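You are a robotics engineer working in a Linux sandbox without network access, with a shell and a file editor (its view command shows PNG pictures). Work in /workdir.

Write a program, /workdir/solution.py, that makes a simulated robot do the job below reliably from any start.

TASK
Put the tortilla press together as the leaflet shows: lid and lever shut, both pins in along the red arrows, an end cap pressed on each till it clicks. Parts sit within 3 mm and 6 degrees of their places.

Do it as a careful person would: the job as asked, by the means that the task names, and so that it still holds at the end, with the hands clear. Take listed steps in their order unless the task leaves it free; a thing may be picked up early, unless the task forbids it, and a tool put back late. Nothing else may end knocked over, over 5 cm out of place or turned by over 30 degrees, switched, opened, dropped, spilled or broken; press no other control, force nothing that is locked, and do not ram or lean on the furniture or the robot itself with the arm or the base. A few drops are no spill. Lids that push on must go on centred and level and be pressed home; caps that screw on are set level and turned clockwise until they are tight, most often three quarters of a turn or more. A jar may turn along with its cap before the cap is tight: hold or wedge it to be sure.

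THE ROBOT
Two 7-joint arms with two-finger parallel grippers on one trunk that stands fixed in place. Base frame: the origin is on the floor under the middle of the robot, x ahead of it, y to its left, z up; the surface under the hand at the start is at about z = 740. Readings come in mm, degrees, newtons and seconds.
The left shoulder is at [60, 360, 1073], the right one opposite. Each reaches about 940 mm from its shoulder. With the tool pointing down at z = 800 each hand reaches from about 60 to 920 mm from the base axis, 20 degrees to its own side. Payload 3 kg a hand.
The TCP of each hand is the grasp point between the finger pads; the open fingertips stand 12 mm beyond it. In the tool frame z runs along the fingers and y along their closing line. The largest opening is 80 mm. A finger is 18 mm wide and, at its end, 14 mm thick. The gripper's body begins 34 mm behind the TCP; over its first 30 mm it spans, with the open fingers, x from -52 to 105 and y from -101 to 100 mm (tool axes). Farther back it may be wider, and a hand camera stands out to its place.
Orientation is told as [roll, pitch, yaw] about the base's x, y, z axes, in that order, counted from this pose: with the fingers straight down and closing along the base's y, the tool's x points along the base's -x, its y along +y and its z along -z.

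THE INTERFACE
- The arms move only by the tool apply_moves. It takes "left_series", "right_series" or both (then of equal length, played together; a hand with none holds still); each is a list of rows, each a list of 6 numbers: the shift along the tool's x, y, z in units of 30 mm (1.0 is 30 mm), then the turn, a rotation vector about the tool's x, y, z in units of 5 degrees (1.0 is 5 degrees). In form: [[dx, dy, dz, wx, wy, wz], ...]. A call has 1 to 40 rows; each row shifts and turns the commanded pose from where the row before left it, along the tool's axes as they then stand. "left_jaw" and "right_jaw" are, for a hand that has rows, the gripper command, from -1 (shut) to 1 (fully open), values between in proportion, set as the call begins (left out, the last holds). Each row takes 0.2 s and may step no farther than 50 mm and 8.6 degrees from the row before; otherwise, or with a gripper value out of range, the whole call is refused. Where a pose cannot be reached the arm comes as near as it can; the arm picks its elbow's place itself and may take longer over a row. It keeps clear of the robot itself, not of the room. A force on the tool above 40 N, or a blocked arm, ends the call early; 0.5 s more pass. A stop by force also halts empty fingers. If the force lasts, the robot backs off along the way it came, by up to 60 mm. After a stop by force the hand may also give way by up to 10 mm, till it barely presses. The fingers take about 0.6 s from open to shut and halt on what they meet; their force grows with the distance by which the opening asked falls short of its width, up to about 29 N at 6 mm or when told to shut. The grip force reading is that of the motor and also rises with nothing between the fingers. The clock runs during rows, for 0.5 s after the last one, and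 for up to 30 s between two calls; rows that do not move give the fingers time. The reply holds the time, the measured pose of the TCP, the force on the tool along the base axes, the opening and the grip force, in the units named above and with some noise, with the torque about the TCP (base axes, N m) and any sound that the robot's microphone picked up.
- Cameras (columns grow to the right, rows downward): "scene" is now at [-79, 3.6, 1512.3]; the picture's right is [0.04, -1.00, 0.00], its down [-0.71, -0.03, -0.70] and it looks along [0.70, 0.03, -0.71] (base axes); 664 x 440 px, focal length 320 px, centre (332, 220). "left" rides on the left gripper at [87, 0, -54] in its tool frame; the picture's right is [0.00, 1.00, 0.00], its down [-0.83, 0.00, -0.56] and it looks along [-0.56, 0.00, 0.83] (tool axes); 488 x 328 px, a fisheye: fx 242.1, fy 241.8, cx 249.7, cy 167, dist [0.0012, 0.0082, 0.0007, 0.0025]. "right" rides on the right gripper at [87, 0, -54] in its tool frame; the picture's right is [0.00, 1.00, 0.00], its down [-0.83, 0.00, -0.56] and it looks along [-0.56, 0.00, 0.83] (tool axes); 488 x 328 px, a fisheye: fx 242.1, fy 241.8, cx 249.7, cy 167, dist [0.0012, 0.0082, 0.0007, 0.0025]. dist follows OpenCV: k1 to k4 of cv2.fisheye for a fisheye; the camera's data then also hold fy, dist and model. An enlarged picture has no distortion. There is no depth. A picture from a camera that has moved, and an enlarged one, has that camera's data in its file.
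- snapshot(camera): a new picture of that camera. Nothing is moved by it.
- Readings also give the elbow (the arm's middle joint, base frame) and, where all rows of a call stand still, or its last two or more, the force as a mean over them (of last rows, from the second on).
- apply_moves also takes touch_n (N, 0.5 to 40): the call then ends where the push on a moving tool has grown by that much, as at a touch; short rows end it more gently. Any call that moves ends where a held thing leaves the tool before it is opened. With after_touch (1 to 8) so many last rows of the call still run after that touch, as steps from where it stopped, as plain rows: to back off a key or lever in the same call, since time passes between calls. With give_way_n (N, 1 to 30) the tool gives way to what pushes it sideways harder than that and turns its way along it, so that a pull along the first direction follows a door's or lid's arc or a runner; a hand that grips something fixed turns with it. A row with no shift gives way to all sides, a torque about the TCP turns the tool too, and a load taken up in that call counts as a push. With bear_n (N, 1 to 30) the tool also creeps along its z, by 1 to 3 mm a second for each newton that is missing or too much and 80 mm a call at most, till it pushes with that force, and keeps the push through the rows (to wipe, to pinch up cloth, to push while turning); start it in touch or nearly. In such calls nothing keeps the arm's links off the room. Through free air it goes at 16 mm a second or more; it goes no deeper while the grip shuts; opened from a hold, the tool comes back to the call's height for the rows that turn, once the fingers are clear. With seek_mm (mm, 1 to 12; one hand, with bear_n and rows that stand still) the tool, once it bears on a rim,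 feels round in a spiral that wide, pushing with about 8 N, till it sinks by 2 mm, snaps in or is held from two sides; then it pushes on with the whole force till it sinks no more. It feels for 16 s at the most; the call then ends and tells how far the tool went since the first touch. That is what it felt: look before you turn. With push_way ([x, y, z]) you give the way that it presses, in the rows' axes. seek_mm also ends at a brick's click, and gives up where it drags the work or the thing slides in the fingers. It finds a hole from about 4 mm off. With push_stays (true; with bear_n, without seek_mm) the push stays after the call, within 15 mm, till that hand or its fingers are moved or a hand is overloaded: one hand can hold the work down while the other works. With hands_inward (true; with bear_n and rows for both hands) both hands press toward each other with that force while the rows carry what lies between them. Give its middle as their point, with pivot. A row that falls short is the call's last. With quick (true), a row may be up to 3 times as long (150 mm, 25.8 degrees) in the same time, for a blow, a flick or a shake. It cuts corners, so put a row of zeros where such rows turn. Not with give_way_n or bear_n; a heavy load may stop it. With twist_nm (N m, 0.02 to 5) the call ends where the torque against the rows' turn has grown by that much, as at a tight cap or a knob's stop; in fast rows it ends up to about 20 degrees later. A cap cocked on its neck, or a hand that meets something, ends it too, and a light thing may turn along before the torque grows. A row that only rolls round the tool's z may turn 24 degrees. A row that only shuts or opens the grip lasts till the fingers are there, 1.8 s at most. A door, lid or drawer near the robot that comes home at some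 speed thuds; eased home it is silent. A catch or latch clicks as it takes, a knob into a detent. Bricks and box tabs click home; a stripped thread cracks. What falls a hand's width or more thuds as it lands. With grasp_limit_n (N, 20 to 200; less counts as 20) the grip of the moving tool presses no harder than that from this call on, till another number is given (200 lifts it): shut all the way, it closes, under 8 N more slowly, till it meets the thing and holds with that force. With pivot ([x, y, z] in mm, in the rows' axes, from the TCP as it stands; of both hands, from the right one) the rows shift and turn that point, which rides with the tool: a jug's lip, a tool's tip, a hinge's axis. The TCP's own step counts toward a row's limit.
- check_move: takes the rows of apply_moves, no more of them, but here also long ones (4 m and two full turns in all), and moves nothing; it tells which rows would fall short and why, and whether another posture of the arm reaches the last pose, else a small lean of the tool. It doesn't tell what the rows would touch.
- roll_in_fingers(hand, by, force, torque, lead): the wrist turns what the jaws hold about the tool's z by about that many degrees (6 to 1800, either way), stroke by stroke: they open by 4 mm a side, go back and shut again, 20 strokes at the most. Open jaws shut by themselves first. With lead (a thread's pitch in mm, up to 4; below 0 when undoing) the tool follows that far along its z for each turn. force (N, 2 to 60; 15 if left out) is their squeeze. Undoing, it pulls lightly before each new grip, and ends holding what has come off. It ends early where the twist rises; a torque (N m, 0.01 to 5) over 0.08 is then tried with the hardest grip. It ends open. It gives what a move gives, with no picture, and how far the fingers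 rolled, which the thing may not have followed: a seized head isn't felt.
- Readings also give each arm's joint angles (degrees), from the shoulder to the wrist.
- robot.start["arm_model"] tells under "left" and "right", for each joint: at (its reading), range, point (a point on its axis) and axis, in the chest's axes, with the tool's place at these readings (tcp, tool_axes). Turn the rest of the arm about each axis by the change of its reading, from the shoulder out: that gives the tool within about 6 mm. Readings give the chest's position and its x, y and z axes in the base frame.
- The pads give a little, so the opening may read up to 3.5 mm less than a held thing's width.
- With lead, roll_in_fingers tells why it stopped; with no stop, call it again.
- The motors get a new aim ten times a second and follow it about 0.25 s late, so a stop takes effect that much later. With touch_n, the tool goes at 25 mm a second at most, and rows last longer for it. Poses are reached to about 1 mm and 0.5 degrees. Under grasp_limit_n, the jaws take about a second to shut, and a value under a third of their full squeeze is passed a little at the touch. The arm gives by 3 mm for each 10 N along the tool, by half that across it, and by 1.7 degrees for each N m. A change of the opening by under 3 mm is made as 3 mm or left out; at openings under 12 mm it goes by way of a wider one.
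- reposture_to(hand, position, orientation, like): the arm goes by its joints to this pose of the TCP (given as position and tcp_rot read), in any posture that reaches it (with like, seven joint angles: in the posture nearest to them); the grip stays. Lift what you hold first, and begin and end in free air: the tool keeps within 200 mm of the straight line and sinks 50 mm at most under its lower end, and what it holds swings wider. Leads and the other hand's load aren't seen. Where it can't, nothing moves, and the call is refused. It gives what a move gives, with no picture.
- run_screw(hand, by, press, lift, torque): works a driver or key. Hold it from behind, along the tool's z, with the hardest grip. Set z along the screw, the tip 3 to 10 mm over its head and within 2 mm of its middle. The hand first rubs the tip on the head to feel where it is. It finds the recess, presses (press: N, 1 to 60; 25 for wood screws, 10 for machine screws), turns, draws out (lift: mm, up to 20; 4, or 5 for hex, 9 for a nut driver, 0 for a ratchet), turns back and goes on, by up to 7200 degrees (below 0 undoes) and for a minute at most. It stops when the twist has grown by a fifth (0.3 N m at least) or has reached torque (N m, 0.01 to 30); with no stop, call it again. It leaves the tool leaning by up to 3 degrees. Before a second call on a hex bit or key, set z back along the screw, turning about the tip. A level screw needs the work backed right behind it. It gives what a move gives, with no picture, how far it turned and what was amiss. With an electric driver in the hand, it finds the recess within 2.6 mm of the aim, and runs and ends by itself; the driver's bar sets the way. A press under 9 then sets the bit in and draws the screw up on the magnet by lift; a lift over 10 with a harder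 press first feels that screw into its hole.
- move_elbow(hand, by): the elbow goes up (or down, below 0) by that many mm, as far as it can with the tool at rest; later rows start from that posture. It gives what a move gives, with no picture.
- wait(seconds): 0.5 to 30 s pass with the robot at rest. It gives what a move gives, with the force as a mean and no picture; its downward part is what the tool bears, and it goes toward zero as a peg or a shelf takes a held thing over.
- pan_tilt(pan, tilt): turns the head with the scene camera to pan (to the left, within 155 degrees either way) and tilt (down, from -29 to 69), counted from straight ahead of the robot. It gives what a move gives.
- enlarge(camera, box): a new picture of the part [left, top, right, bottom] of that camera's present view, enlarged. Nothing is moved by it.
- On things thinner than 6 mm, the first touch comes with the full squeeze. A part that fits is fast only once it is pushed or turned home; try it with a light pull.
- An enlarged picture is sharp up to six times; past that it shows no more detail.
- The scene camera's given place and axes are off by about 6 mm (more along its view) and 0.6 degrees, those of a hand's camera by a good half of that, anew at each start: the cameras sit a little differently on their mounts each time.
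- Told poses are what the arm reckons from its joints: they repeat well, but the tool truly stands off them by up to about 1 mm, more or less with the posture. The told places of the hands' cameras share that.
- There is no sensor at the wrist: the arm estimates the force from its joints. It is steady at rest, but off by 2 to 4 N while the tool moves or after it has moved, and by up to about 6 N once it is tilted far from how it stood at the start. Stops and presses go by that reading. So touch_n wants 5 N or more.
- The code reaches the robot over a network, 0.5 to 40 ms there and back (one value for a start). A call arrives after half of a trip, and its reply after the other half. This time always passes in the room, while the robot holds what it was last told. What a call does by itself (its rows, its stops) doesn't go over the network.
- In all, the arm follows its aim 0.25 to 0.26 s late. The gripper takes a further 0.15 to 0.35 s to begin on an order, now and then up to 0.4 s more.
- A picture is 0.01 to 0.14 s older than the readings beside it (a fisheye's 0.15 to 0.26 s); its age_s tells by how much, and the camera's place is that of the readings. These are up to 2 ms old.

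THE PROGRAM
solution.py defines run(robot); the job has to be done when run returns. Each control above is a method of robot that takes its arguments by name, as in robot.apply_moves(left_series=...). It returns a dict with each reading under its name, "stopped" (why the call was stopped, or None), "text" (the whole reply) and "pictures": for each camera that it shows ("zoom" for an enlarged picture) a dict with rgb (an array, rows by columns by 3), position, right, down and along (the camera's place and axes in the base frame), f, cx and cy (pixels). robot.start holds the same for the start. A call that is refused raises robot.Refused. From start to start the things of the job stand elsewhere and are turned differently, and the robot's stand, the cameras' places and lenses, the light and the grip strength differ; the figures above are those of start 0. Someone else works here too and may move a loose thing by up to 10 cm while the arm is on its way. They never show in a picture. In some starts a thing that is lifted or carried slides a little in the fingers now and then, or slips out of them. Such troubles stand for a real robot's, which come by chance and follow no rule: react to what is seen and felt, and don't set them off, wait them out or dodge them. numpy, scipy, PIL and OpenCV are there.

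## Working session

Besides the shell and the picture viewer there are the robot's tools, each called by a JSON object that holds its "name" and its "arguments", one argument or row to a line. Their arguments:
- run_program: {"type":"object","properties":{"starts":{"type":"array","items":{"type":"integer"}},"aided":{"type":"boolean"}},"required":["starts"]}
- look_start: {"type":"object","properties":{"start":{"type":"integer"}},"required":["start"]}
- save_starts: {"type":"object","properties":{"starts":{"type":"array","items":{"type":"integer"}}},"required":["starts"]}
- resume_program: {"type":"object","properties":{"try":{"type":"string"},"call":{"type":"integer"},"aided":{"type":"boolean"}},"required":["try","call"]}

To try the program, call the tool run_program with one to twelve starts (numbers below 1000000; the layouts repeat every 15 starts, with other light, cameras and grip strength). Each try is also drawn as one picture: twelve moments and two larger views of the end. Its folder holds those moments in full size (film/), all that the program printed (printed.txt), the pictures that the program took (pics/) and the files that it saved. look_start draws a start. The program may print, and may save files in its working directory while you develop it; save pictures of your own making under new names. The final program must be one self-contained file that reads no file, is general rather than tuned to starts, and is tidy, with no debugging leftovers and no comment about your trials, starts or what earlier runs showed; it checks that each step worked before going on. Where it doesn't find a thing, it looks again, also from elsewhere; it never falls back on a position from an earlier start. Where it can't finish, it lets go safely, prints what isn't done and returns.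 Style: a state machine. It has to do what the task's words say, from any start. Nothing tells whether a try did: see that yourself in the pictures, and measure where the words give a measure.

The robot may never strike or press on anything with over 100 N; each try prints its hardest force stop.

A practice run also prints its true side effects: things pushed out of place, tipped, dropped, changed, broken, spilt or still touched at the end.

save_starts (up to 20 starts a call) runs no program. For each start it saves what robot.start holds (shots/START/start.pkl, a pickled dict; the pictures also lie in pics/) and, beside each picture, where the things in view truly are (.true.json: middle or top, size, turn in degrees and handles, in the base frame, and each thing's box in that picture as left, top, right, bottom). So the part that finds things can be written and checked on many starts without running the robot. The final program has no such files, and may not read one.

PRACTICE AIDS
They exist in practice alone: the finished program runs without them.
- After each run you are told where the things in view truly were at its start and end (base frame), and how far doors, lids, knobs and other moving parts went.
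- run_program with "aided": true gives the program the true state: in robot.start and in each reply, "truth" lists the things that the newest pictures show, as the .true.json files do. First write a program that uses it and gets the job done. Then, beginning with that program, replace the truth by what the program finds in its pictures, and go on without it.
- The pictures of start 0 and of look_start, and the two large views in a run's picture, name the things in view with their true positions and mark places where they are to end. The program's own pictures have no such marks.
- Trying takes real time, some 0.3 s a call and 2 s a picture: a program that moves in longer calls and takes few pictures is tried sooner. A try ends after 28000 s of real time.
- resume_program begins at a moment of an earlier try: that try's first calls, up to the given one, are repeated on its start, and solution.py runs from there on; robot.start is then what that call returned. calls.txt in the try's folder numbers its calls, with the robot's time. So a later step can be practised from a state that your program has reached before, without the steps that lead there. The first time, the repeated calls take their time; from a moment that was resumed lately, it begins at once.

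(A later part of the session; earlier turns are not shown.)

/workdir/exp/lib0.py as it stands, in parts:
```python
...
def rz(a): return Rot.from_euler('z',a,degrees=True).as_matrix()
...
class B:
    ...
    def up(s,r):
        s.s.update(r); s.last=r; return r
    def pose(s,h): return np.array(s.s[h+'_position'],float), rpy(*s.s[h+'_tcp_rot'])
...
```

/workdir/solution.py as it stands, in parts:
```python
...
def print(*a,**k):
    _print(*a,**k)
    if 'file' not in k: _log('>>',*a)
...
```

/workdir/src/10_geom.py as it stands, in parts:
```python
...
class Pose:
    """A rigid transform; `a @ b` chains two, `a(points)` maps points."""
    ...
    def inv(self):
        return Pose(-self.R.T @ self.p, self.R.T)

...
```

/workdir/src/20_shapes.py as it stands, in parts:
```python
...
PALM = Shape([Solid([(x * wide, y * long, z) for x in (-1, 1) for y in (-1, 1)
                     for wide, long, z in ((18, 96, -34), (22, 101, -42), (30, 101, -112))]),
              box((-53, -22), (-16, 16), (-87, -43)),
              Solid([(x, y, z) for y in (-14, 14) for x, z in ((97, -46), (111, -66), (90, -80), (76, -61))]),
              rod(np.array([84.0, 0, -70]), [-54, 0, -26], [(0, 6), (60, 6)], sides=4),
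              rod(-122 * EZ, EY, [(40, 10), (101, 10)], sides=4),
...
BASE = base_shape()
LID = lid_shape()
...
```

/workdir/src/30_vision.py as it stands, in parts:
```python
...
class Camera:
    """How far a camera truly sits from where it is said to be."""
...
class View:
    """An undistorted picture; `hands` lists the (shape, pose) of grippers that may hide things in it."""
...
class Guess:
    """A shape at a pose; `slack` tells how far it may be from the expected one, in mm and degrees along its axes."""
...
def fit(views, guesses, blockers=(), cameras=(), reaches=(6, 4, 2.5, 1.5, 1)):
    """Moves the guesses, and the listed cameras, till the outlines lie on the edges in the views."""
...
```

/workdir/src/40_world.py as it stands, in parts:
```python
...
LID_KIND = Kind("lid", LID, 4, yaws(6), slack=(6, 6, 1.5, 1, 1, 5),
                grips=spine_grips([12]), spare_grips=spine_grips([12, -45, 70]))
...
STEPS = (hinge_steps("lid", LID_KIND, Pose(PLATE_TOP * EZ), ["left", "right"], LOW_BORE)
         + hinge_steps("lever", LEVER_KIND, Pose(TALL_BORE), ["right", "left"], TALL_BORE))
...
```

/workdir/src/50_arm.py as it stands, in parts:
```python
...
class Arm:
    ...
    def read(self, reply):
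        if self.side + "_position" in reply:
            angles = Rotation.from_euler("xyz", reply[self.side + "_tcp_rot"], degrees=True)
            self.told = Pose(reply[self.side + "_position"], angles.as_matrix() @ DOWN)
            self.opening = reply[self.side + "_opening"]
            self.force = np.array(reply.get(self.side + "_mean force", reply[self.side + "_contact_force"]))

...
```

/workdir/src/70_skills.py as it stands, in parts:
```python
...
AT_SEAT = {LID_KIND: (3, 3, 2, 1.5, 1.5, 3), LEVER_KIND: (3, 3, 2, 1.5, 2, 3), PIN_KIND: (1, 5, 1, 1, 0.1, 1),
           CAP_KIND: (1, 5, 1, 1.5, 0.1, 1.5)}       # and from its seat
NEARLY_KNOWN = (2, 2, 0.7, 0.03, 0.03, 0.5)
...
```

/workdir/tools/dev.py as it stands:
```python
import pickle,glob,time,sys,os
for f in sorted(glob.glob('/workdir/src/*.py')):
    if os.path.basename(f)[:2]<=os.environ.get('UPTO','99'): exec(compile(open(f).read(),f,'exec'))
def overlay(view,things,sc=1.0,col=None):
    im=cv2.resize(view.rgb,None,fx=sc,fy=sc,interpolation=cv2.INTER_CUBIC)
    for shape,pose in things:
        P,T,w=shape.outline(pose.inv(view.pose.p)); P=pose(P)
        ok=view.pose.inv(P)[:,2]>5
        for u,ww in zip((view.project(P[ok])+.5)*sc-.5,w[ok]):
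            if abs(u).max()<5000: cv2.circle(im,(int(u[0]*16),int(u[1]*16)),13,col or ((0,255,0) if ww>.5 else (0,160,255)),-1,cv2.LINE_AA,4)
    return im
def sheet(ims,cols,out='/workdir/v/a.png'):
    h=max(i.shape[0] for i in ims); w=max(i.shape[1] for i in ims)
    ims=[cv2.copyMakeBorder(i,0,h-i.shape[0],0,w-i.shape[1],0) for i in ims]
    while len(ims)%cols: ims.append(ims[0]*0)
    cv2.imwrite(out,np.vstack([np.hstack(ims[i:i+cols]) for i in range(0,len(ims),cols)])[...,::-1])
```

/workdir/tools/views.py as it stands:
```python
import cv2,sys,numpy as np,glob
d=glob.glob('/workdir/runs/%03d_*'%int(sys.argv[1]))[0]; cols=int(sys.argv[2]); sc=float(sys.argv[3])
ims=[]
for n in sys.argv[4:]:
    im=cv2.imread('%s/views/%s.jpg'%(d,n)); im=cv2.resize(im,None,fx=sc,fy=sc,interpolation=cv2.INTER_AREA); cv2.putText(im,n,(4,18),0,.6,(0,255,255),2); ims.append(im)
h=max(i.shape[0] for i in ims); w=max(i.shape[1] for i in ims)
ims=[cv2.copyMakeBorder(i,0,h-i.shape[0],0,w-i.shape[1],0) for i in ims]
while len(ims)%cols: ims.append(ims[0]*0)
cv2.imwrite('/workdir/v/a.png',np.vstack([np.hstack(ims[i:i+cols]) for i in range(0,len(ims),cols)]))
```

```bash
cd /workdir && python3 tools/views.py 16 1 0.5 1 15 2>&1; sed -i "s#d=glob.glob('/workdir/runs/%03d_\*'%int(sys.argv\[1\]))\[0\]#a=sys.argv[1].split('_'); d=glob.glob('/workdir/runs/%03d_start%s'%(int(a[0]),a[1] if a[1:] else '*'))[0]#" tools/views.py; python3 tools/views.py 16_1 1 0.5 1 15; sed -n '/^.*SET_DOWN/,/INSERT_PIN/p' runs/016_start0/log.txt | head -70 | cut -c1-150
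```

```text
  193 SET_DOWN done 0 call 106
  198   travel left (678.5, 56.9, 862.3 | 179.9, -0.1, 169.7) e [ 0.2  0.1 -0.2]
  200    fit v[24] LID 0.86 916mm d(0.4,0.2)
  200   load (0.2, -0.6, 0.3 | 0.1, -0.1, -0.0)
  200    fit v[24] BASE 0.84 90mm d(0.5,0.1)
  203   feel left (678.1, 57.0, 821.7 | 179.8, -0.1, 169.9)  e [-0.   0.1 -0.2] F [ 0.6   0.81 -3.94]
  209    fit v[25] LID 0.85 916mm d(0.1,0.0)
  209   load (0.1, -0.7, 0.3 | 0.1, -0.1, 0.0)
  209    fit v[25] BASE 0.78 103mm d(1.5,0.1)
  213    fit v[26] LID 0.84 916mm d(0.0,0.1)
  213   load (0.1, -0.7, 0.3 | 0.1, -0.1, 0.0)
  213    fit v[26] BASE 0.84 89mm d(0.4,0.0)
  217   ! {'stopped': "stopped in row 10 (left hand): the force on the tool changed by as much as was asked; the commanded pose now lies on the row's 
  217   feel left (679.1, 56.7, 792.4 | 179.9, -0.1, 169.8) touch e [ 0.6 -0.4  2.6] F [0.01 1.65 1.29]
  219   jaws left 40 39.8
  221 CHECK done 0 call 124
  222   travel left (662.7, 36.5, 935.8 | -180.0, 0.0, -165.2) e [-0.1  0.6  0.1]
  226   travel left (670.8, 81.2, 935.8 | 180.0, 0.0, 144.8) e [ 0.4 -0.3 -0. ]
  227    fit v[27, 28] BASE 0.76 1386mm d(1.2,0.0) LID 0.79 1915mm d(1.1,0.4)
  227 >> The lid is 0.4 mm out, 2.2 mm aside and 0.4 degrees off.
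  227 PLAN done 0 call 130
  227 FETCH done 0 call 130
  228   travel left (597.6, 92.6, 959.2 | -180.0, 0.0, 153.6) e [0.1 0.1 0.5]
  230    fit v[29] BASE 0.80 1097mm d(0.6,0.0)
  230    fit v[29] BASE 0.56 1173mm d(1.3,0.0)
  230    fit v[29] BASE 0.80 1097mm d(0.0,0.0)
  230    fit v[29] BASE 0.80 1097mm d(0.0,0.0)
  230   at base (665.9, 58.8, 739.3 | 0.0, 0.0, -100.2) truth-est [-0.8  0.1  0.7]
  231   travel left (628.2, 82.2, 942.9 | -180.0, 0.0, 153.9) e [-0.2 -0.1  0.4]
  233    fit v[30] LID 0.76 1008mm d(0.6,0.6)
  233    fit v[30] LID 0.76 1008mm d(0.1,0.0)
  233    fit v[30] LID 0.76 1008mm d(0.0,0.0)
  233   at lid (667.7, 58.8, 768.6 | -0.7, -0.0, -100.2) truth-est [-0.1 -0.2 -0.4]
  233   jaws left 40 39.8
  236   travel left (680.8, 56.5, 885.4 | 180.0, 0.7, -10.2) e [ 0.9  0.3 -0.7]
  237    fit v[30, 31] LID 0.79 1993mm d(0.6,0.2)
  237    fit v[31] LID 0.84 990mm d(0.5,0.4)
  237   at lid (668.2, 58.5, 768.6 | -0.1, -0.0, -100.1) truth-est [-0.5  0.1 -0.5]
  240   feel left (680.1, 56.4, 825.5 | 180.0, 0.1, -10.1)  e [-0.4 -0.2 -0.1] F [0.4  0.79 0.95]
  242    fit v[30, 31, 32] LID 0.78 2888mm d(0.3,0.4)
  242    fit v[32] LID 0.79 895mm d(0.4,0.8)
  242   at lid (668.3, 58.5, 768.6 | 0.3, -0.1, -100.2) truth-est [-0.5  0.  -0.7]
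  243   feel left (679.9, 56.5, 815.7 | 179.9, -0.3, -10.2)  e [-0.3 -0.1  0.1] F [0.32 1.24 0.13]
  248   feel left (680.0, 56.4, 795.7 | 179.9, -0.3, -10.2)  e [ 0.2  0.2 -0.1] F [1.65 0.9  0.4 ]
  255   jaws left 0 13.8
  260   feel left (679.7, 56.3, 820.7 | -179.7, -0.6, -10.2)  e [-0.1 -0.3 -0.1] F [ 0.35  1.37 -3.67]
  260 SET_DOWN done 0 call 154
  263   travel left (677.2, 56.3, 862.9 | -179.6, -0.3, -10.2) e [ 0.   0.3 -0. ]
  266    fit v[33] LID 0.81 873mm d(0.4,0.3)
  266   load (0.2, 0.3, -0.1 | -0.6, -0.3, -0.1)
  266    fit v[33] BASE 0.83 203mm d(0.6,0.0)
  269   feel left (677.3, 57.0, 822.1 | -179.7, -0.6, -10.2)  e [ 0.5  0.  -0.4] F [-0.14  1.43 -3.65]
  278    fit v[34] LID 0.83 873mm d(0.1,0.1)
  278   load (0.2, 0.1, -0.1 | -0.6, -0.2, -0.0)
  278    fit v[34] BASE 0.76 479mm d(0.8,0.1)
  283   feel left (677.4, 56.8, 792.9 | -179.7, -0.6, -10.1)  e [-0.1  0.6  2.8] F [0.93 2.4  2.04]
  286   jaws left 40 39.8
  290 CHECK done 0 call 168
  297   travel left (662.2, 36.4, 935.8 | -180.0, 0.0, -165.2) e [ 0.8 -0.  -1.6]
  302   travel left (670.2, 81.1, 935.8 | -180.0, 0.0, 144.8) e [-0.4 -0.6  0.3]
  303    fit v[35, 36] BASE 0.78 1105mm d(0.5,0.0) LID 0.80 1909mm d(1.4,0.4)
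  303 >> The lid is 0.8 mm out, 1.4 mm aside and 0.4 degrees off.
  303 PLAN done 1 call 174
  303 FETCH done 1 call 174
  309   travel right (756.2, -121.8, 882.6 | -180.0, 0.0, -161.1) e [-0.2 -0.5 -0.1]
  311    fit v[37] PIN 0.67 212mm d(1.8,2.3)
  311    fit v[37] PIN 0.67 212mm d(0.2,0.2)
  311    fit v[37] PIN 0.68 212mm d(0.0,0.1)
  311   at pin (789.6, -141.6, 770.9 | 0.4, -0.0, 17.6) truth-est [ 0.6 -0.5 -1.2]
  313   jaws right 36 35.5
```

View /workdir/v/a.png

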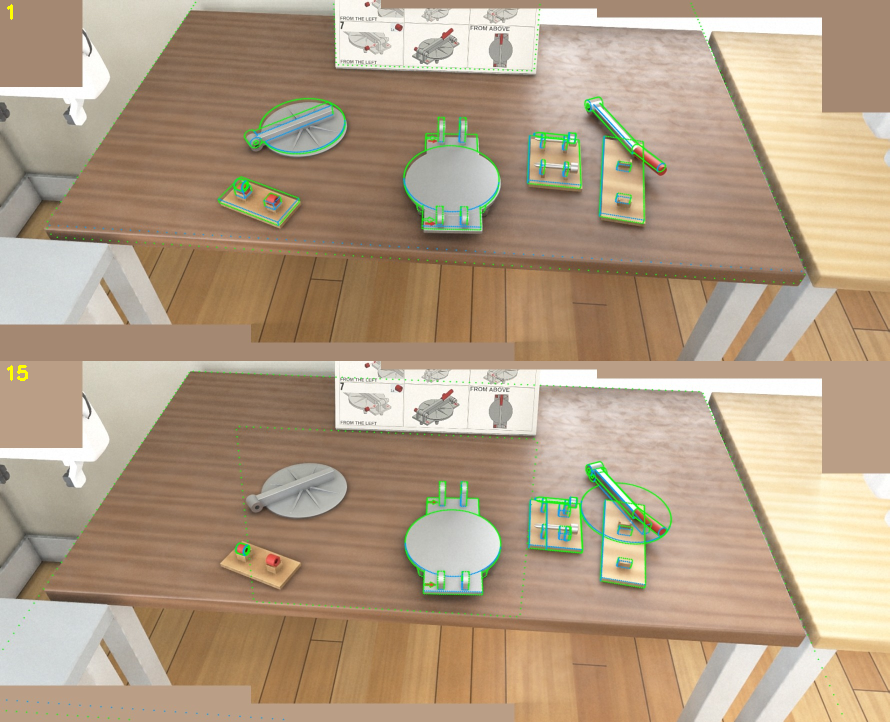

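```bash
cd /workdir && tail -n 8 runs/016_start1/calls.txt | cut -c1-300; cat exp/lib0.py | head -60; ls exp
```

```text
122 165.4 s apply_moves
123 166.5 s apply_moves
124 167.6 s apply_moves
125 168.8 s apply_moves
126 169.9 s apply_moves
127 172.0 s apply_moves
128 178.1 s apply_moves
129 180.2 s apply_moves
import numpy as np, time, pickle, os
from scipy.spatial.transform import Rotation as Rot
R0=np.diag([-1.,1,-1])
def rpy(r,p,y): return Rot.from_euler('xyz',[r,p,y],degrees=True).as_matrix()@R0
def rz(a): return Rot.from_euler('z',a,degrees=True).as_matrix()
def ry(a): return Rot.from_euler('y',a,degrees=True).as_matrix()
def rx(a): return Rot.from_euler('x',a,degrees=True).as_matrix()
def to_rpy(R): return Rot.from_matrix(R@R0.T).as_euler('xyz',degrees=True)
CAM=np.array([87,0,-54.]); CR=np.array([[0,1,0],[-.8274,0,-.5616],[-.5616,0,.8274]]).T
class B:
    def __init__(s,robot):
        s.r=robot; s.s=dict(robot.start); s.log=[]; s.cmd={h:s.pose(h) for h in ('left','right')}
    def up(s,r):
        s.s.update(r); s.last=r; return r
    def pose(s,h): return np.array(s.s[h+'_position'],float), rpy(*s.s[h+'_tcp_rot'])
    def rows(s,h,p,R,step=40,ang=7,n=None,frm=None):
        p0,Ra=frm or s.cmd[h]
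        w=Rot.from_matrix(Ra.T@R).as_rotvec()
        n=n or max(1,int(np.ceil(max(np.linalg.norm(p-p0)/step,np.degrees(np.linalg.norm(w))/ang))))
        out=[]
        for k in range(n):
            Rk=Ra@Rot.from_rotvec(w*k/n).as_matrix()
            out.append(list(map(float,np.r_[Rk.T@(p-p0)/n/30,np.degrees(w)/n/5])))
        return out
    def move(s,h,p,R=None,jaw=None,step=40,ang=7,**kw):
        p=np.array(p,float)
        if R is None: R=s.cmd[h][1]
        rows=s.rows(h,p,R,step,ang)
        while rows:
            a={h+'_series':rows[:40]}; rows=rows[40:]
            if jaw is not None: a[h+'_jaw']=jaw
            t=time.time()
            r=s.up(s.r.apply_moves(**a,**kw))
            if r['stopped']: break
        q,Q=s.pose(h); s.cmd[h]=(q,Q) if r['stopped'] or np.linalg.norm(q-p)>12 else (p,R)
        print(h,'->',p.round(1),to_rpy(R).round(1),'err',(q-p).round(1),round(np.degrees(Rot.from_matrix(Q.T@R).magnitude()),1),'F',r[h+'_contact_force'],'T',r[h+'_wrist_torque'],'open',r[h+'_opening'],r[h+'_finger_force'],'stop',r['stopped'],{k:v for k,v in r.items() if not k.startswith(('left_','right_','chest','head','text','truth','pictures','left joints','right joints','stop','clock'))} or '')
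        return r
    def jaw(s,h,mm,n=4,**kw):
        r=s.up(s.r.apply_moves(**{h+'_series':[[0]*6]*n,h+'_jaw':mm/40-1},**kw))
        print(h,'jaw',mm,r[h+'_opening'],r[h+'_finger_force'],r[h+'_contact_force'],r['stopped']); return r
    def campose(s,h):
        p,R=s.pose(h); return p+R@CAM, R@CR
    def zoom(s,h,P,rad,tag=''):
        P=np.array(P,float)
        if h=='scene':
            c=s.scene; d=P-c['position']; v=np.array([d@c['right'],d@c['down'],d@c['along']])
            u=np.array([c['cx'],c['cy']])+c['f']*v[:2]/v[2]; hw=c['f']*rad/v[2]; W,H=664,440
        else:
            c,C=s.campose(h); v=C.T@(P-c); th=np.arctan2(np.hypot(*v[:2]),v[2])
            u=np.array([249.7,167])+242*th*v[:2]/max(1e-9,np.hypot(*v[:2])); hw=242*np.arctan(rad/np.linalg.norm(v)); W,H=488,328
        box=[max(0,u[0]-hw),max(0,u[1]-hw),min(W,u[0]+hw),min(H,u[1]+hw)]
        t=time.time()
        r=s.r.enlarge(camera=h,box=[int(round(x)) for x in box])
        z=r['pictures']['zoom']; z=dict(z); z['tag']=tag; z['hand']=h; z['truth']=r.get('truth')
        if h!='scene': z['tool']=s.pose(h); z['opening']=s.s[h+'_opening']
        s.log.append(z)
        return z
    def save(s,name):
        pickle.dump(s.log,open(name,'wb'))
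    def truth(s,name):
e1.py
e10.py
e11.py
e2.py
e3.py
e4.py
e5.py
e6.py
e7.py
e8.py
e9.py
fit1.py
fit2.py
lib0.py
par1.pkl
shapes0.py
t1.py
t2.py
t3.py
t4.py
t5.py
t6.py
t7.py
```

```bash
cd /workdir && cat exp/lib0.py > solution.py && cat >> solution.py <<'E'

def run(robot):
    b=B(robot); print(b.s['left_joint angles'],b.s['left_elbow'],b.s['left_contact_force'])
    p,R=b.pose('left'); c=np.array([694.2,22.8,p[2]])
    for k in range(1,7):
        rows=[]; 
        for j in range(10):
            a=(k-1)*30+j*3+3
            q=c+rz(a)@(p-c)+np.array([-30,20,0])*a/170; Q=rz(a)@R
            rows+=b.rows('left',q,Q,n=1); b.cmd['left']=(q,Q)
        r=b.up(robot.apply_moves(left_series=rows))
        s,S=b.pose('left')
        print(a,(s-q).round(1),np.degrees(Rot.from_matrix(S@Q.T).as_rotvec()).round(1),r['left_contact_force'],r['left_wrist_torque'],r['left_joint angles'],r['left_elbow'],r['stopped'])
        if r['stopped']: break
E
```

```text
(no output)
```

{"name": "resume_program", "arguments": {
  "try": "016_start1",
  "call": 127
}}

```text
start 1: the program ran to its end; ended at 174 s after 1 calls; force stops 1, the hardest at 40 N; side effects: press base is still touched; picture: runs/017_start1/film.png
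truly, at the start (base frame, mm): press base middle [695.0, 24.0, 776.0], turned 93.0 degrees; press lid middle [830.0, 322.0, 753.0], turned 38.0 degrees; press lever middle [839.0, -282.0, 762.0], turned 115.0 degrees; hinge pin middle [740.0, -150.0, 770.0], turned -3.0 degrees; hinge pin middle [809.0, -154.0, 770.0], turned -3.0 degrees; end cap middle [649.0, 369.0, 769.0], turned 159.0 degrees; end cap middle [627.0, 313.0, 769.0], turned 159.0 degrees; lever rest middle [743.0, -269.0, 751.0], turned -98.0 degrees; cap rest middle [639.0, 341.0, 751.0], turned -111.0 degrees; pin rest middle [774.0, -155.0, 755.0], turned -93.0 degrees
truly, at the end (base frame, mm): press base middle [693.0, 28.0, 776.0], turned 106.0 degrees; press lid middle [830.0, 322.0, 753.0], turned 38.0 degrees; press lever middle [839.0, -282.0, 762.0], turned 115.0 degrees; hinge pin middle [740.0, -150.0, 770.0], turned -3.0 degrees; hinge pin middle [809.0, -154.0, 770.0], turned -3.0 degrees; end cap middle [649.0, 369.0, 769.0], turned 159.0 degrees; end cap middle [627.0, 313.0, 769.0], turned 159.0 degrees; pin rest middle [774.0, -155.0, 755.0], turned -93.0 degrees; cap rest middle [639.0, 341.0, 751.0], turned -111.0 degrees; lever rest middle [743.0, -269.0, 751.0], turned -98.0 degrees; leaflet middle [1141.0, 79.0, 873.0], turned -89.0 degrees
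[14.7, 66.0, 17.9, 57.7, -26.4, 51.0, -140.8] [364.0, 253.9, 1129.9] [0.5, 0.1, 0.4]
30 [ 14.4 -26.7   0. ] [ -0.1   0.3 -16.8] [-0.4, 3.0, 1.4] [-0.36, 0.37, -0.2] [14.2, 61.9, 15.1, 64.4, -25.3, 49.4, -128.0] [361.1, 262.1, 1151.0] stopped in row 6 (left hand): the force on the tool passed its limit at 40 N (the readings are from after the stop); the commanded pose is now the measured one
```

```bash
cd /workdir && cat exp/lib0.py > solution.py && cat >> solution.py <<'E'

def run(robot):
    b=B(robot); print(b.s['left_joint angles'],b.s['left_elbow'],b.s['left_contact_force'])
    p,R=b.pose('left'); c=np.array([694.2,22.8,p[2]])
    for k in range(1,16):
        rows=[]; 
        for j in range(2):
            a=(k-1)*2+j*1+1
            q=c+rz(a)@(p-c)+np.array([-30,20,0])*a/170; Q=rz(a)@R
            rows+=b.rows('left',q,Q,n=1); b.cmd['left']=(q,Q)
        r=b.up(robot.apply_moves(left_series=rows))
        s,S=b.pose('left')
        print(a,(s-q).round(1),np.degrees(Rot.from_matrix(S@Q.T).as_rotvec()).round(1),r['left_contact_force'],r['left_wrist_torque'],r['stopped'])
        if r['stopped']: break
E
```

```text
(no output)
```

{"name": "resume_program", "arguments": {
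  "try": "016_start1",
  "call": 127
}}

```text
start 1: the program ran to its end; ended at 184 s after 12 calls; force stops 1, the hardest at 40 N; side effects: press base is still touched; picture: runs/018_start1/film.png
truly, at the start (base frame, mm): press base middle [695.0, 24.0, 776.0], turned 93.0 degrees; press lid middle [830.0, 322.0, 753.0], turned 38.0 degrees; press lever middle [839.0, -282.0, 762.0], turned 115.0 degrees; hinge pin middle [740.0, -150.0, 770.0], turned -3.0 degrees; hinge pin middle [809.0, -154.0, 770.0], turned -3.0 degrees; end cap middle [649.0, 369.0, 769.0], turned 159.0 degrees; end cap middle [627.0, 313.0, 769.0], turned 159.0 degrees; lever rest middle [743.0, -269.0, 751.0], turned -98.0 degrees; cap rest middle [639.0, 341.0, 751.0], turned -111.0 degrees; pin rest middle [774.0, -155.0, 755.0], turned -93.0 degrees
truly, at the end (base frame, mm): press base middle [692.0, 27.0, 776.0], turned 116.0 degrees; press lid middle [830.0, 322.0, 753.0], turned 38.0 degrees; press lever middle [839.0, -282.0, 762.0], turned 115.0 degrees; hinge pin middle [740.0, -150.0, 770.0], turned -3.0 degrees; hinge pin middle [809.0, -154.0, 770.0], turned -3.0 degrees; end cap middle [649.0, 369.0, 769.0], turned 159.0 degrees; end cap middle [627.0, 313.0, 769.0], turned 159.0 degrees; pin rest middle [774.0, -155.0, 755.0], turned -93.0 degrees; cap rest middle [639.0, 341.0, 751.0], turned -111.0 degrees; lever rest middle [743.0, -269.0, 751.0], turned -98.0 degrees; leaflet middle [1141.0, 79.0, 873.0], turned -89.0 degrees
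[14.7, 66.0, 17.9, 57.7, -26.4, 51.0, -140.8] [364.0, 253.9, 1129.9] [0.5, 0.1, 0.4]
2 [-0.2 -0.   0.1] [ 0.  -0.1 -0.5] [1.8, 0.9, 0.3] [0.07, 0.21, 0.0] None
4 [-0.2  0.3  0.1] [ 0.  -0.1 -0.1] [0.7, 0.5, 0.5] [0.24, 0.19, 0.09] None
6 [-0.3  0.1  0. ] [-0.   0.  -0.6] [1.8, 0.9, 0.1] [0.22, 0.08, -0.16] None
8 [0.1 0.7 0. ] [-0.   0.2 -0.2] [1.2, 4.5, 0.1] [-0.17, 0.25, -0.39] None
10 [-0.3  0.4  0. ] [-0.1  0.1 -0.3] [2.3, 1.4, -0.2] [0.19, 0.41, -0.12] None
12 [-0.1  0.2  0.1] [ 0.1 -0.2 -0.2] [1.4, 1.2, -0.3] [0.53, -0.29, 0.16] None
14 [-0.4  0.5  0. ] [-0.   0.  -0.2] [2.5, 0.9, 0.9] [0.21, 0.34, -0.07] None
16 [0.  0.7 0.1] [ 0.  -0.  -0.4] [-0.5, 5.9, 3.5] [-0.27, 0.03, -0.34] None
18 [-0.1 -0.1  0. ] [ 0.1 -0.2 -0.5] [0.3, 2.7, 1.4] [-0.32, -0.22, -0.12] None
20 [ 0.6 -0.  -0.2] [-0.1 -0.1 -0.2] [3.7, 0.4, 2.1] [0.27, 0.01, 0.13] None
22 [ 0.3 -0.8  0. ] [ 0.  -0.1 -0.2] [0.4, 2.4, 2.9] [-0.54, -0.27, -0.19] None
24 [ 1.3 -2.5 -0.1] [ 0.   0.  -1.4] [-1.8, 2.6, 1.1] [-0.89, -0.37, -0.26] stopped in row 2 (left hand): the force on the tool passed its limit at 40 N (the readings are from after the stop); the commanded pose is now the measured one
```

```bash
cd /workdir && cat exp/lib0.py > solution.py && cat >> solution.py <<'E'

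def run(robot):
    b=B(robot)
    p,R=b.pose('left'); c=np.array([694.2,22.8,p[2]]); a=0
    for lift,way,end in ((0,1,150),(3,-1,0),(8,1,150)):
        print('lift',lift)
        while way*(end-a)>2:
            rows=[]
            for j in range(13):
                if way*(end-a)<=0: break
                a+=3*way
                q=c+rz(a)@(p-c)+np.array([-30,20,0])*a/170+[0,0,lift]; Q=rz(a)@R
                rows+=b.rows('left',q,Q,n=1); b.cmd['left']=(q,Q)
            r=b.up(robot.apply_moves(left_series=rows))
            s,S=b.pose('left')
            if r['stopped']:
                b.cmd['left']=(s,S); a=np.degrees(Rot.from_matrix(S@R.T).as_rotvec())[2]
            print(round(a),(s-q).round(1),r['left_contact_force'],r['left_wrist_torque'],r['left_opening'],(r['stopped'] or '')[:70],r.get('heard'))
E
```

```text
(no output)
```

{"name": "resume_program", "arguments": {
  "try": "016_start1",
  "call": 127
}}

```text
start 1: the program ran to its end; ended at 212 s after 13 calls; force stops 2, the hardest at 40 N; side effects: press base is still touched; picture: runs/019_start1/film.png
truly, at the start (base frame, mm): press base middle [695.0, 24.0, 776.0], turned 93.0 degrees; press lid middle [830.0, 322.0, 753.0], turned 38.0 degrees; press lever middle [839.0, -282.0, 762.0], turned 115.0 degrees; hinge pin middle [740.0, -150.0, 770.0], turned -3.0 degrees; hinge pin middle [809.0, -154.0, 770.0], turned -3.0 degrees; end cap middle [649.0, 369.0, 769.0], turned 159.0 degrees; end cap middle [627.0, 313.0, 769.0], turned 159.0 degrees; lever rest middle [743.0, -269.0, 751.0], turned -98.0 degrees; cap rest middle [639.0, 341.0, 751.0], turned -111.0 degrees; pin rest middle [774.0, -155.0, 755.0], turned -93.0 degrees
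truly, at the end (base frame, mm): press base middle [667.0, 40.0, 778.0], turned -115.0 degrees; press lid middle [830.0, 322.0, 753.0], turned 38.0 degrees; press lever middle [839.0, -282.0, 762.0], turned 115.0 degrees; hinge pin middle [740.0, -150.0, 770.0], turned -3.0 degrees; hinge pin middle [809.0, -154.0, 770.0], turned -3.0 degrees; end cap middle [649.0, 369.0, 769.0], turned 159.0 degrees; end cap middle [627.0, 313.0, 769.0], turned 159.0 degrees; cap rest middle [639.0, 341.0, 751.0], turned -111.0 degrees; pin rest middle [774.0, -155.0, 755.0], turned -93.0 degrees; lever rest middle [743.0, -269.0, 751.0], turned -98.0 degrees
lift 0
39 [-0.6  0.3  0. ] [3.0, 1.5, 0.6] [0.04, 0.09, 0.09] 48.0  None
78 [-0.5 -0.5 -0.3] [-0.6, 0.8, 0.8] [0.0, 0.09, 0.24] 48.0  None
115 [ 2.7  1.3 -0.4] [-0.1, 3.4, 0.5] [-0.24, 0.18, 0.22] 48.0 stopped in row 13 (left hand): the force on the tool passed its limit  None
116 [46.7 39.2 -0.2] [-2.0, 3.1, -0.1] [-0.36, -0.58, -0.03] 48.0 stopped in row 2 (left hand): the force on the tool passed its limit a None
152 [ 0.5 -0.6 -0.3] [0.3, 4.3, 0.1] [-0.34, 0.25, 0.04] 48.0  None
lift 3
113 [ 0.8 -1.2 -0.8] [-0.6, 0.3, -2.7] [-0.03, -0.33, 0.27] 48.0  None
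74 [ 1.2  1.1 -0.7] [-1.8, 4.3, 0.0] [-0.23, -0.22, 0.07] 48.0  None
35 [ 1.  -1.  -1.1] [0.4, 2.0, 0.5] [-0.57, -0.18, 0.25] 48.0  None
-1 [ 0.3 -1.4 -2.2] [1.1, -0.5, -1.8] [-0.36, 0.04, 0.34] 48.0  None
lift 8
38 [ 0.3 -1.8 -1.5] [-2.1, 0.3, -2.0] [-0.27, -0.03, 0.0] 48.0  None
77 [ 0.7 -0.6 -1.4] [0.4, -1.0, -4.9] [0.27, -0.01, 0.17] 48.0  None
116 [ 0.1 -0.1 -1. ] [-1.9, -0.8, -2.2] [0.01, 0.07, -0.23] 48.0  None
152 [-0.  -0.4 -0.8] [1.3, -0.3, -3.1] [0.14, 0.6, -0.04] 48.0  None
```

```bash
cd /workdir && cat >> tools/dev.py <<'E'
class Run:
    def __init__(s,name): s.V=pickle.load(open(glob.glob('/workdir/runs/%s/views.pkl'%name)[0],'rb'))
    def view(s,n):
        d=s.V[n]; c=Camera(3,.4); c.pose=Pose(*d['camera']); h=[Pose(*x) for x in d['hands']]
        return View(d['picture'],c,[(PALM,p) for p in h[::2]])
    def last(s,n,k):
        _,p,R=s.V[n]['last'][k][-1]; return Pose(p,R)
E
cat > exp/t6.py <<'E'
import sys,pickle; sys.path.insert(0,'/workdir/tools')
from dev import *
r=Run('016_start0')
ims=[]
for ns in ([27,28],[35,36],[45,46],[57,58],[59]):
    vs=[r.view(n) for n in ns]; k=[k for k in r.V[ns[0]]['last'] if k in('BASE','PRESS')]
    if not k: print(ns,r.V[ns[0]]['last'].keys()); continue
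    b=r.last(ns[0],k[0])
    g=[Guess(BASE,b,NEARLY_KNOWN),Guess(LID,b@STEPS[0].seat,AT_SEAT[LID_KIND])]
    fit(vs,g,reaches=(4,2.5,1.5,1)); rel=g[0].pose.inv@g[1].pose
    print(ns,g[0].pose,rel,rel([0,98,15]).round(1),[(round(x.support,2),x.shown) for x in g])
    ims.append(overlay(vs[0],[(x.shape,x.pose) for x in g]))
for n in (25,34): ims.append(cv2.imread('/workdir/runs/016_start0/views/%d.jpg'%n)[...,::-1])
sheet([cv2.resize(i,None,fx=.8,fy=.8,interpolation=cv2.INTER_AREA) for i in ims[-6:]],3)
E
python3 exp/t6.py; grep -n "CHECK" -A4 runs/016_start0/log.txt | grep fit | cut -c1-120; python3 -c "
import json,glob
print(open(glob.glob('/workdir/shots/0/pics/*scene*.true.json')[0]).read()[:700])"
```

```text
[27, 28] (665.4, 59.2, 739.4 | 0.0, 0.0, -100.2) (0.3, 2.1, 28.8 | -0.2, 0.3, 0.1) [1.000e-01 1.002e+02 4.340e+01] [(np.float64(0.76), np.float64(1386.6)), (np.float64(0.79), np.float64(1915.8000000000002))]
[35, 36] (665.8, 58.8, 739.1 | 0.0, 0.0, -100.1) (-0.3, -1.2, 28.8 | 0.0, 0.2, 0.3) [-0.7 96.8 43.8] [(np.float64(0.78), np.float64(1105.5)), (np.float64(0.8), np.float64(1909.8000000000002))]
[45, 46] (666.1, 60.3, 740.2 | -0.0, 0.1, -100.4) (-1.1, -0.3, 28.2 | -0.1, 0.3, -0.5) [-0.2 97.7 43. ] [(np.float64(0.66), np.float64(827.1000000000001)), (np.float64(0.67), np.float64(706.1999999999999))]
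[57, 58] (666.1, 59.7, 739.4 | -0.0, 0.0, -100.2) (-1.8, 0.2, 28.1 | 0.0, 0.4, -0.7) [-0.6 98.2 43.2] [(np.float64(0.65), np.float64(729.0)), (np.float64(0.72), np.float64(732.8999999999999))]
[59] (666.0, 59.3, 740.4 | -0.1, 0.1, -99.8) (-2.3, 0.5, 28.1 | -0.4, 0.1, -0.8) [-0.9 98.6 42.5] [(np.float64(0.69), np.float64(1210.1999999999998)), (np.float64(0.74), np.float64(995.0999999999999))]
103-  227    fit v[27, 28] BASE 0.76 1386mm d(1.2,0.0) LID 0.79 1915mm d(1.1,0.4)
145-  303    fit v[35, 36] BASE 0.78 1105mm d(0.5,0.0) LID 0.80 1909mm d(1.4,0.4)
197-  434    fit v[46, 47] PRESS 0.67 1225mm d(2.2,0.6) PIN 0.83 220mm d(1.0,0.3)
254-  628    fit v[57, 58] PRESS 0.70 1289mm d(2.0,0.5) CAP 0.86 159mm d(2.0,1.2)
{"time_s": 0.0, "things": [{"name": "press base", "centre": [773.0, 83.0, 776.0], "size": [160.0, 224.0, 72.0], "yaw": -74.0, "tilt": 0, "foot_top_z": [740.0, 812.0], "box": [294, 169, 339, 219]}, {"name": "press lid", "centre": [771.0, 356.0, 753.0], "size": [160.0, 189.0, 26.0], "yaw": -139.0, "tilt": 0, "foot_top_z": [740.0, 766.0], "box": [214, 180, 265, 214]}, {"name": "press lever", "centre": [582.0, -324.0, 756.0], "size": [26.0, 223.0, 37.0], "yaw": -156.0, "tilt": 2, "foot_top_z": [734.0, 777.0], "box": [410, 227, 474, 256]}, {"name": "hinge pin", "centre": [781.0, -113.0, 770.0], "size": [18.0, 18.0, 73.0], "yaw": 17.0, "tilt": 90, "foot_top_z": [760.0, 780.0], "box": [362, 189, 38
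```

View /workdir/v/a.png

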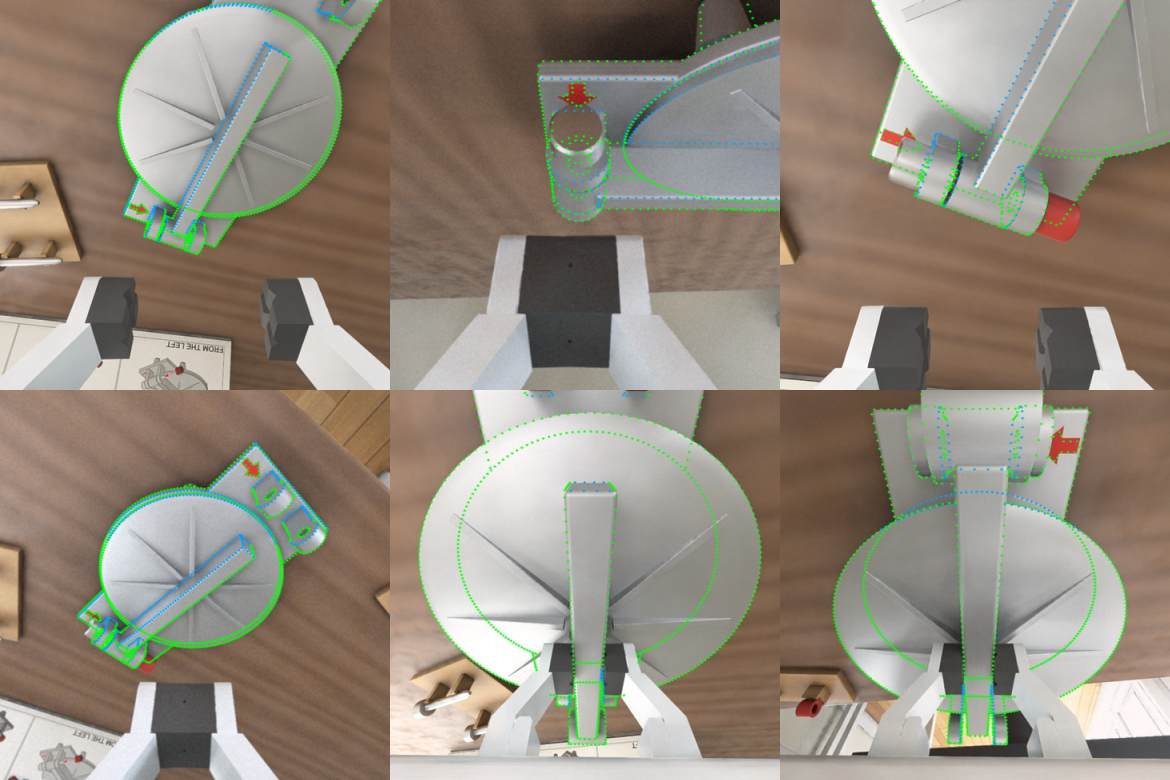

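```bash
cd /workdir && cat exp/t5.py exp/t4.py | head -120
```

```text
exec(open('/workdir/tools/dev.py').read())
np.set_printoptions(precision=1,suppress=True,linewidth=170)
def world_of(s):
    fn='data/w_%d.pkl'%s
    D=pickle.load(open('data/e7_%d.pkl'%s,'rb')); E=D['log']; T=D['start']['truth']; W=World()
    if os.path.exists(fn):
        for th,(p,R) in zip([W.table]+W.things,pickle.load(open(fn,'rb'))): th.pose=Pose(p,R)
        for c in W.parts(CAP_KIND):
            if c.pose.R[1,1]>0: c.pose=c.pose@HALF_TURN
        return W,D
    v=View(stitched([z for z in E if z['tag']=='survey']),Camera(6,.6))
    for th in [W.table]+W.things: assert W.find(th,v,W.haunts(th)),th.name
    for th in W.things[::-1]+[W.table]:
        c=[np.array(x['centre'])-th.middle for x in T if x['name'].endswith(th.name)]
        if c and th is not W.leaflet: e=min(c,key=norm)*[1,1,0]
        th.pose=th.pose.shifted(e)
        if th.kind is LEVER_KIND: th.pose=th.pose.shifted(EZ*(740-th.pose(LEVER.corners)[:,2].min()))
    pickle.dump([(th.pose.p,th.pose.R) for th in [W.table]+W.things],open(fn,'wb'))
    return W,D
class R_: pass
if __name__=='__main__':
  for s in map(int,sys.argv[1:]):
    W,D=world_of(s); r=R_(); r.start=D['start']; rig=Rig(r,W); P=Planner(W,rig.arms); t=time.time()
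    o='%d edge %.0f'%(s,W.table.pose.p[0])
    for k,st in enumerate(STEPS):
        c=P.hinge_cost(W.base.pose,k,2)
        if k%3==0 and (c>60 or P.blocks(W.base.pose)):
            pl=P.sliding()
            if pl:
                pk,tr=pl; W.base.pose=tr[-1]; o+=' -> %s %s grip y%d n%d'%(tr[-1].p[:2],round(tr[-1].yaw),pk.grip.pose.p[1],len(tr))+pk.arm.side[0]
            else: o+=' NO SLIDE (%d places)'%len(list(P.work_places(8))); break
            o+=' %.1fs'%(time.time()-t)
        if k%3==0: o+=' c%.0f'%P.hinge_cost(W.base.pose,k,2)
        ths=W.parts(st.kind); f=[P.fetching(th) for th in ths]; th=ths[0]
        if any(f):
            pk,se=[x for x in f if x][0]; th=pk.thing
            o+=' | %s %s r%d/%d s%d'%(th.name,pk.arm.side[0],pk.roll,turn_vector((st.seat.inv@se.seat).R)[1],se.short)
            if k%3==0: o+=' y%d w%d p%d'%(pk.grip.pose.p[1],np.sign(pk.grip.pose.R[1,0]),angle_between(pk.grip.pose.R[:,2],-EZ)+.5)
        else:
            h=P.handover(th) if k==3 else None
            if h: o+=' | HANDOVER %s %s %s'%(h[0].grip.pose,h[1],h[2].grip.pose)
            else:
                o+=' | FERRY'
        W.count_in(th)
    print(o,'%.1fs'%(time.time()-t))
exec(open('/workdir/tools/dev.py').read())
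np.set_printoptions(precision=2,suppress=True,linewidth=170)
ims=[]
for s in map(int,sys.argv[1:]):
    D=pickle.load(open('data/e7_%d.pkl'%s,'rb')); E=D['log']; T=D['start']['truth']
    v=View(stitched([z for z in E if z['tag']=='survey']),Camera(6,.6)); W=World(); o=''; t0=time.time()
    for th in [W.table]+W.things:
        t=time.time(); ok=W.find(th,v,W.haunts(th)); f,g=W.trace
        e=min([norm((np.array(x['centre'])-th.middle)[:2]) for x in T if x['name'].endswith(th.name)] or [0]) if ok else -1
        o+=' %s %.2f/%.2f e%d'%(th.name[:5],f[0][0] if f else 0,g.score if g else 0,e)
        if th is W.lever and ok: o+='(z%.1f)'%th.pose.R[2,2]
    print(s,'%.0fs'%(time.time()-t0),o)
    ims.append(overlay(v,W.bodies()+([W.table.body] if W.table.place else []),1.0))
sheet(ims[:3],1)
```

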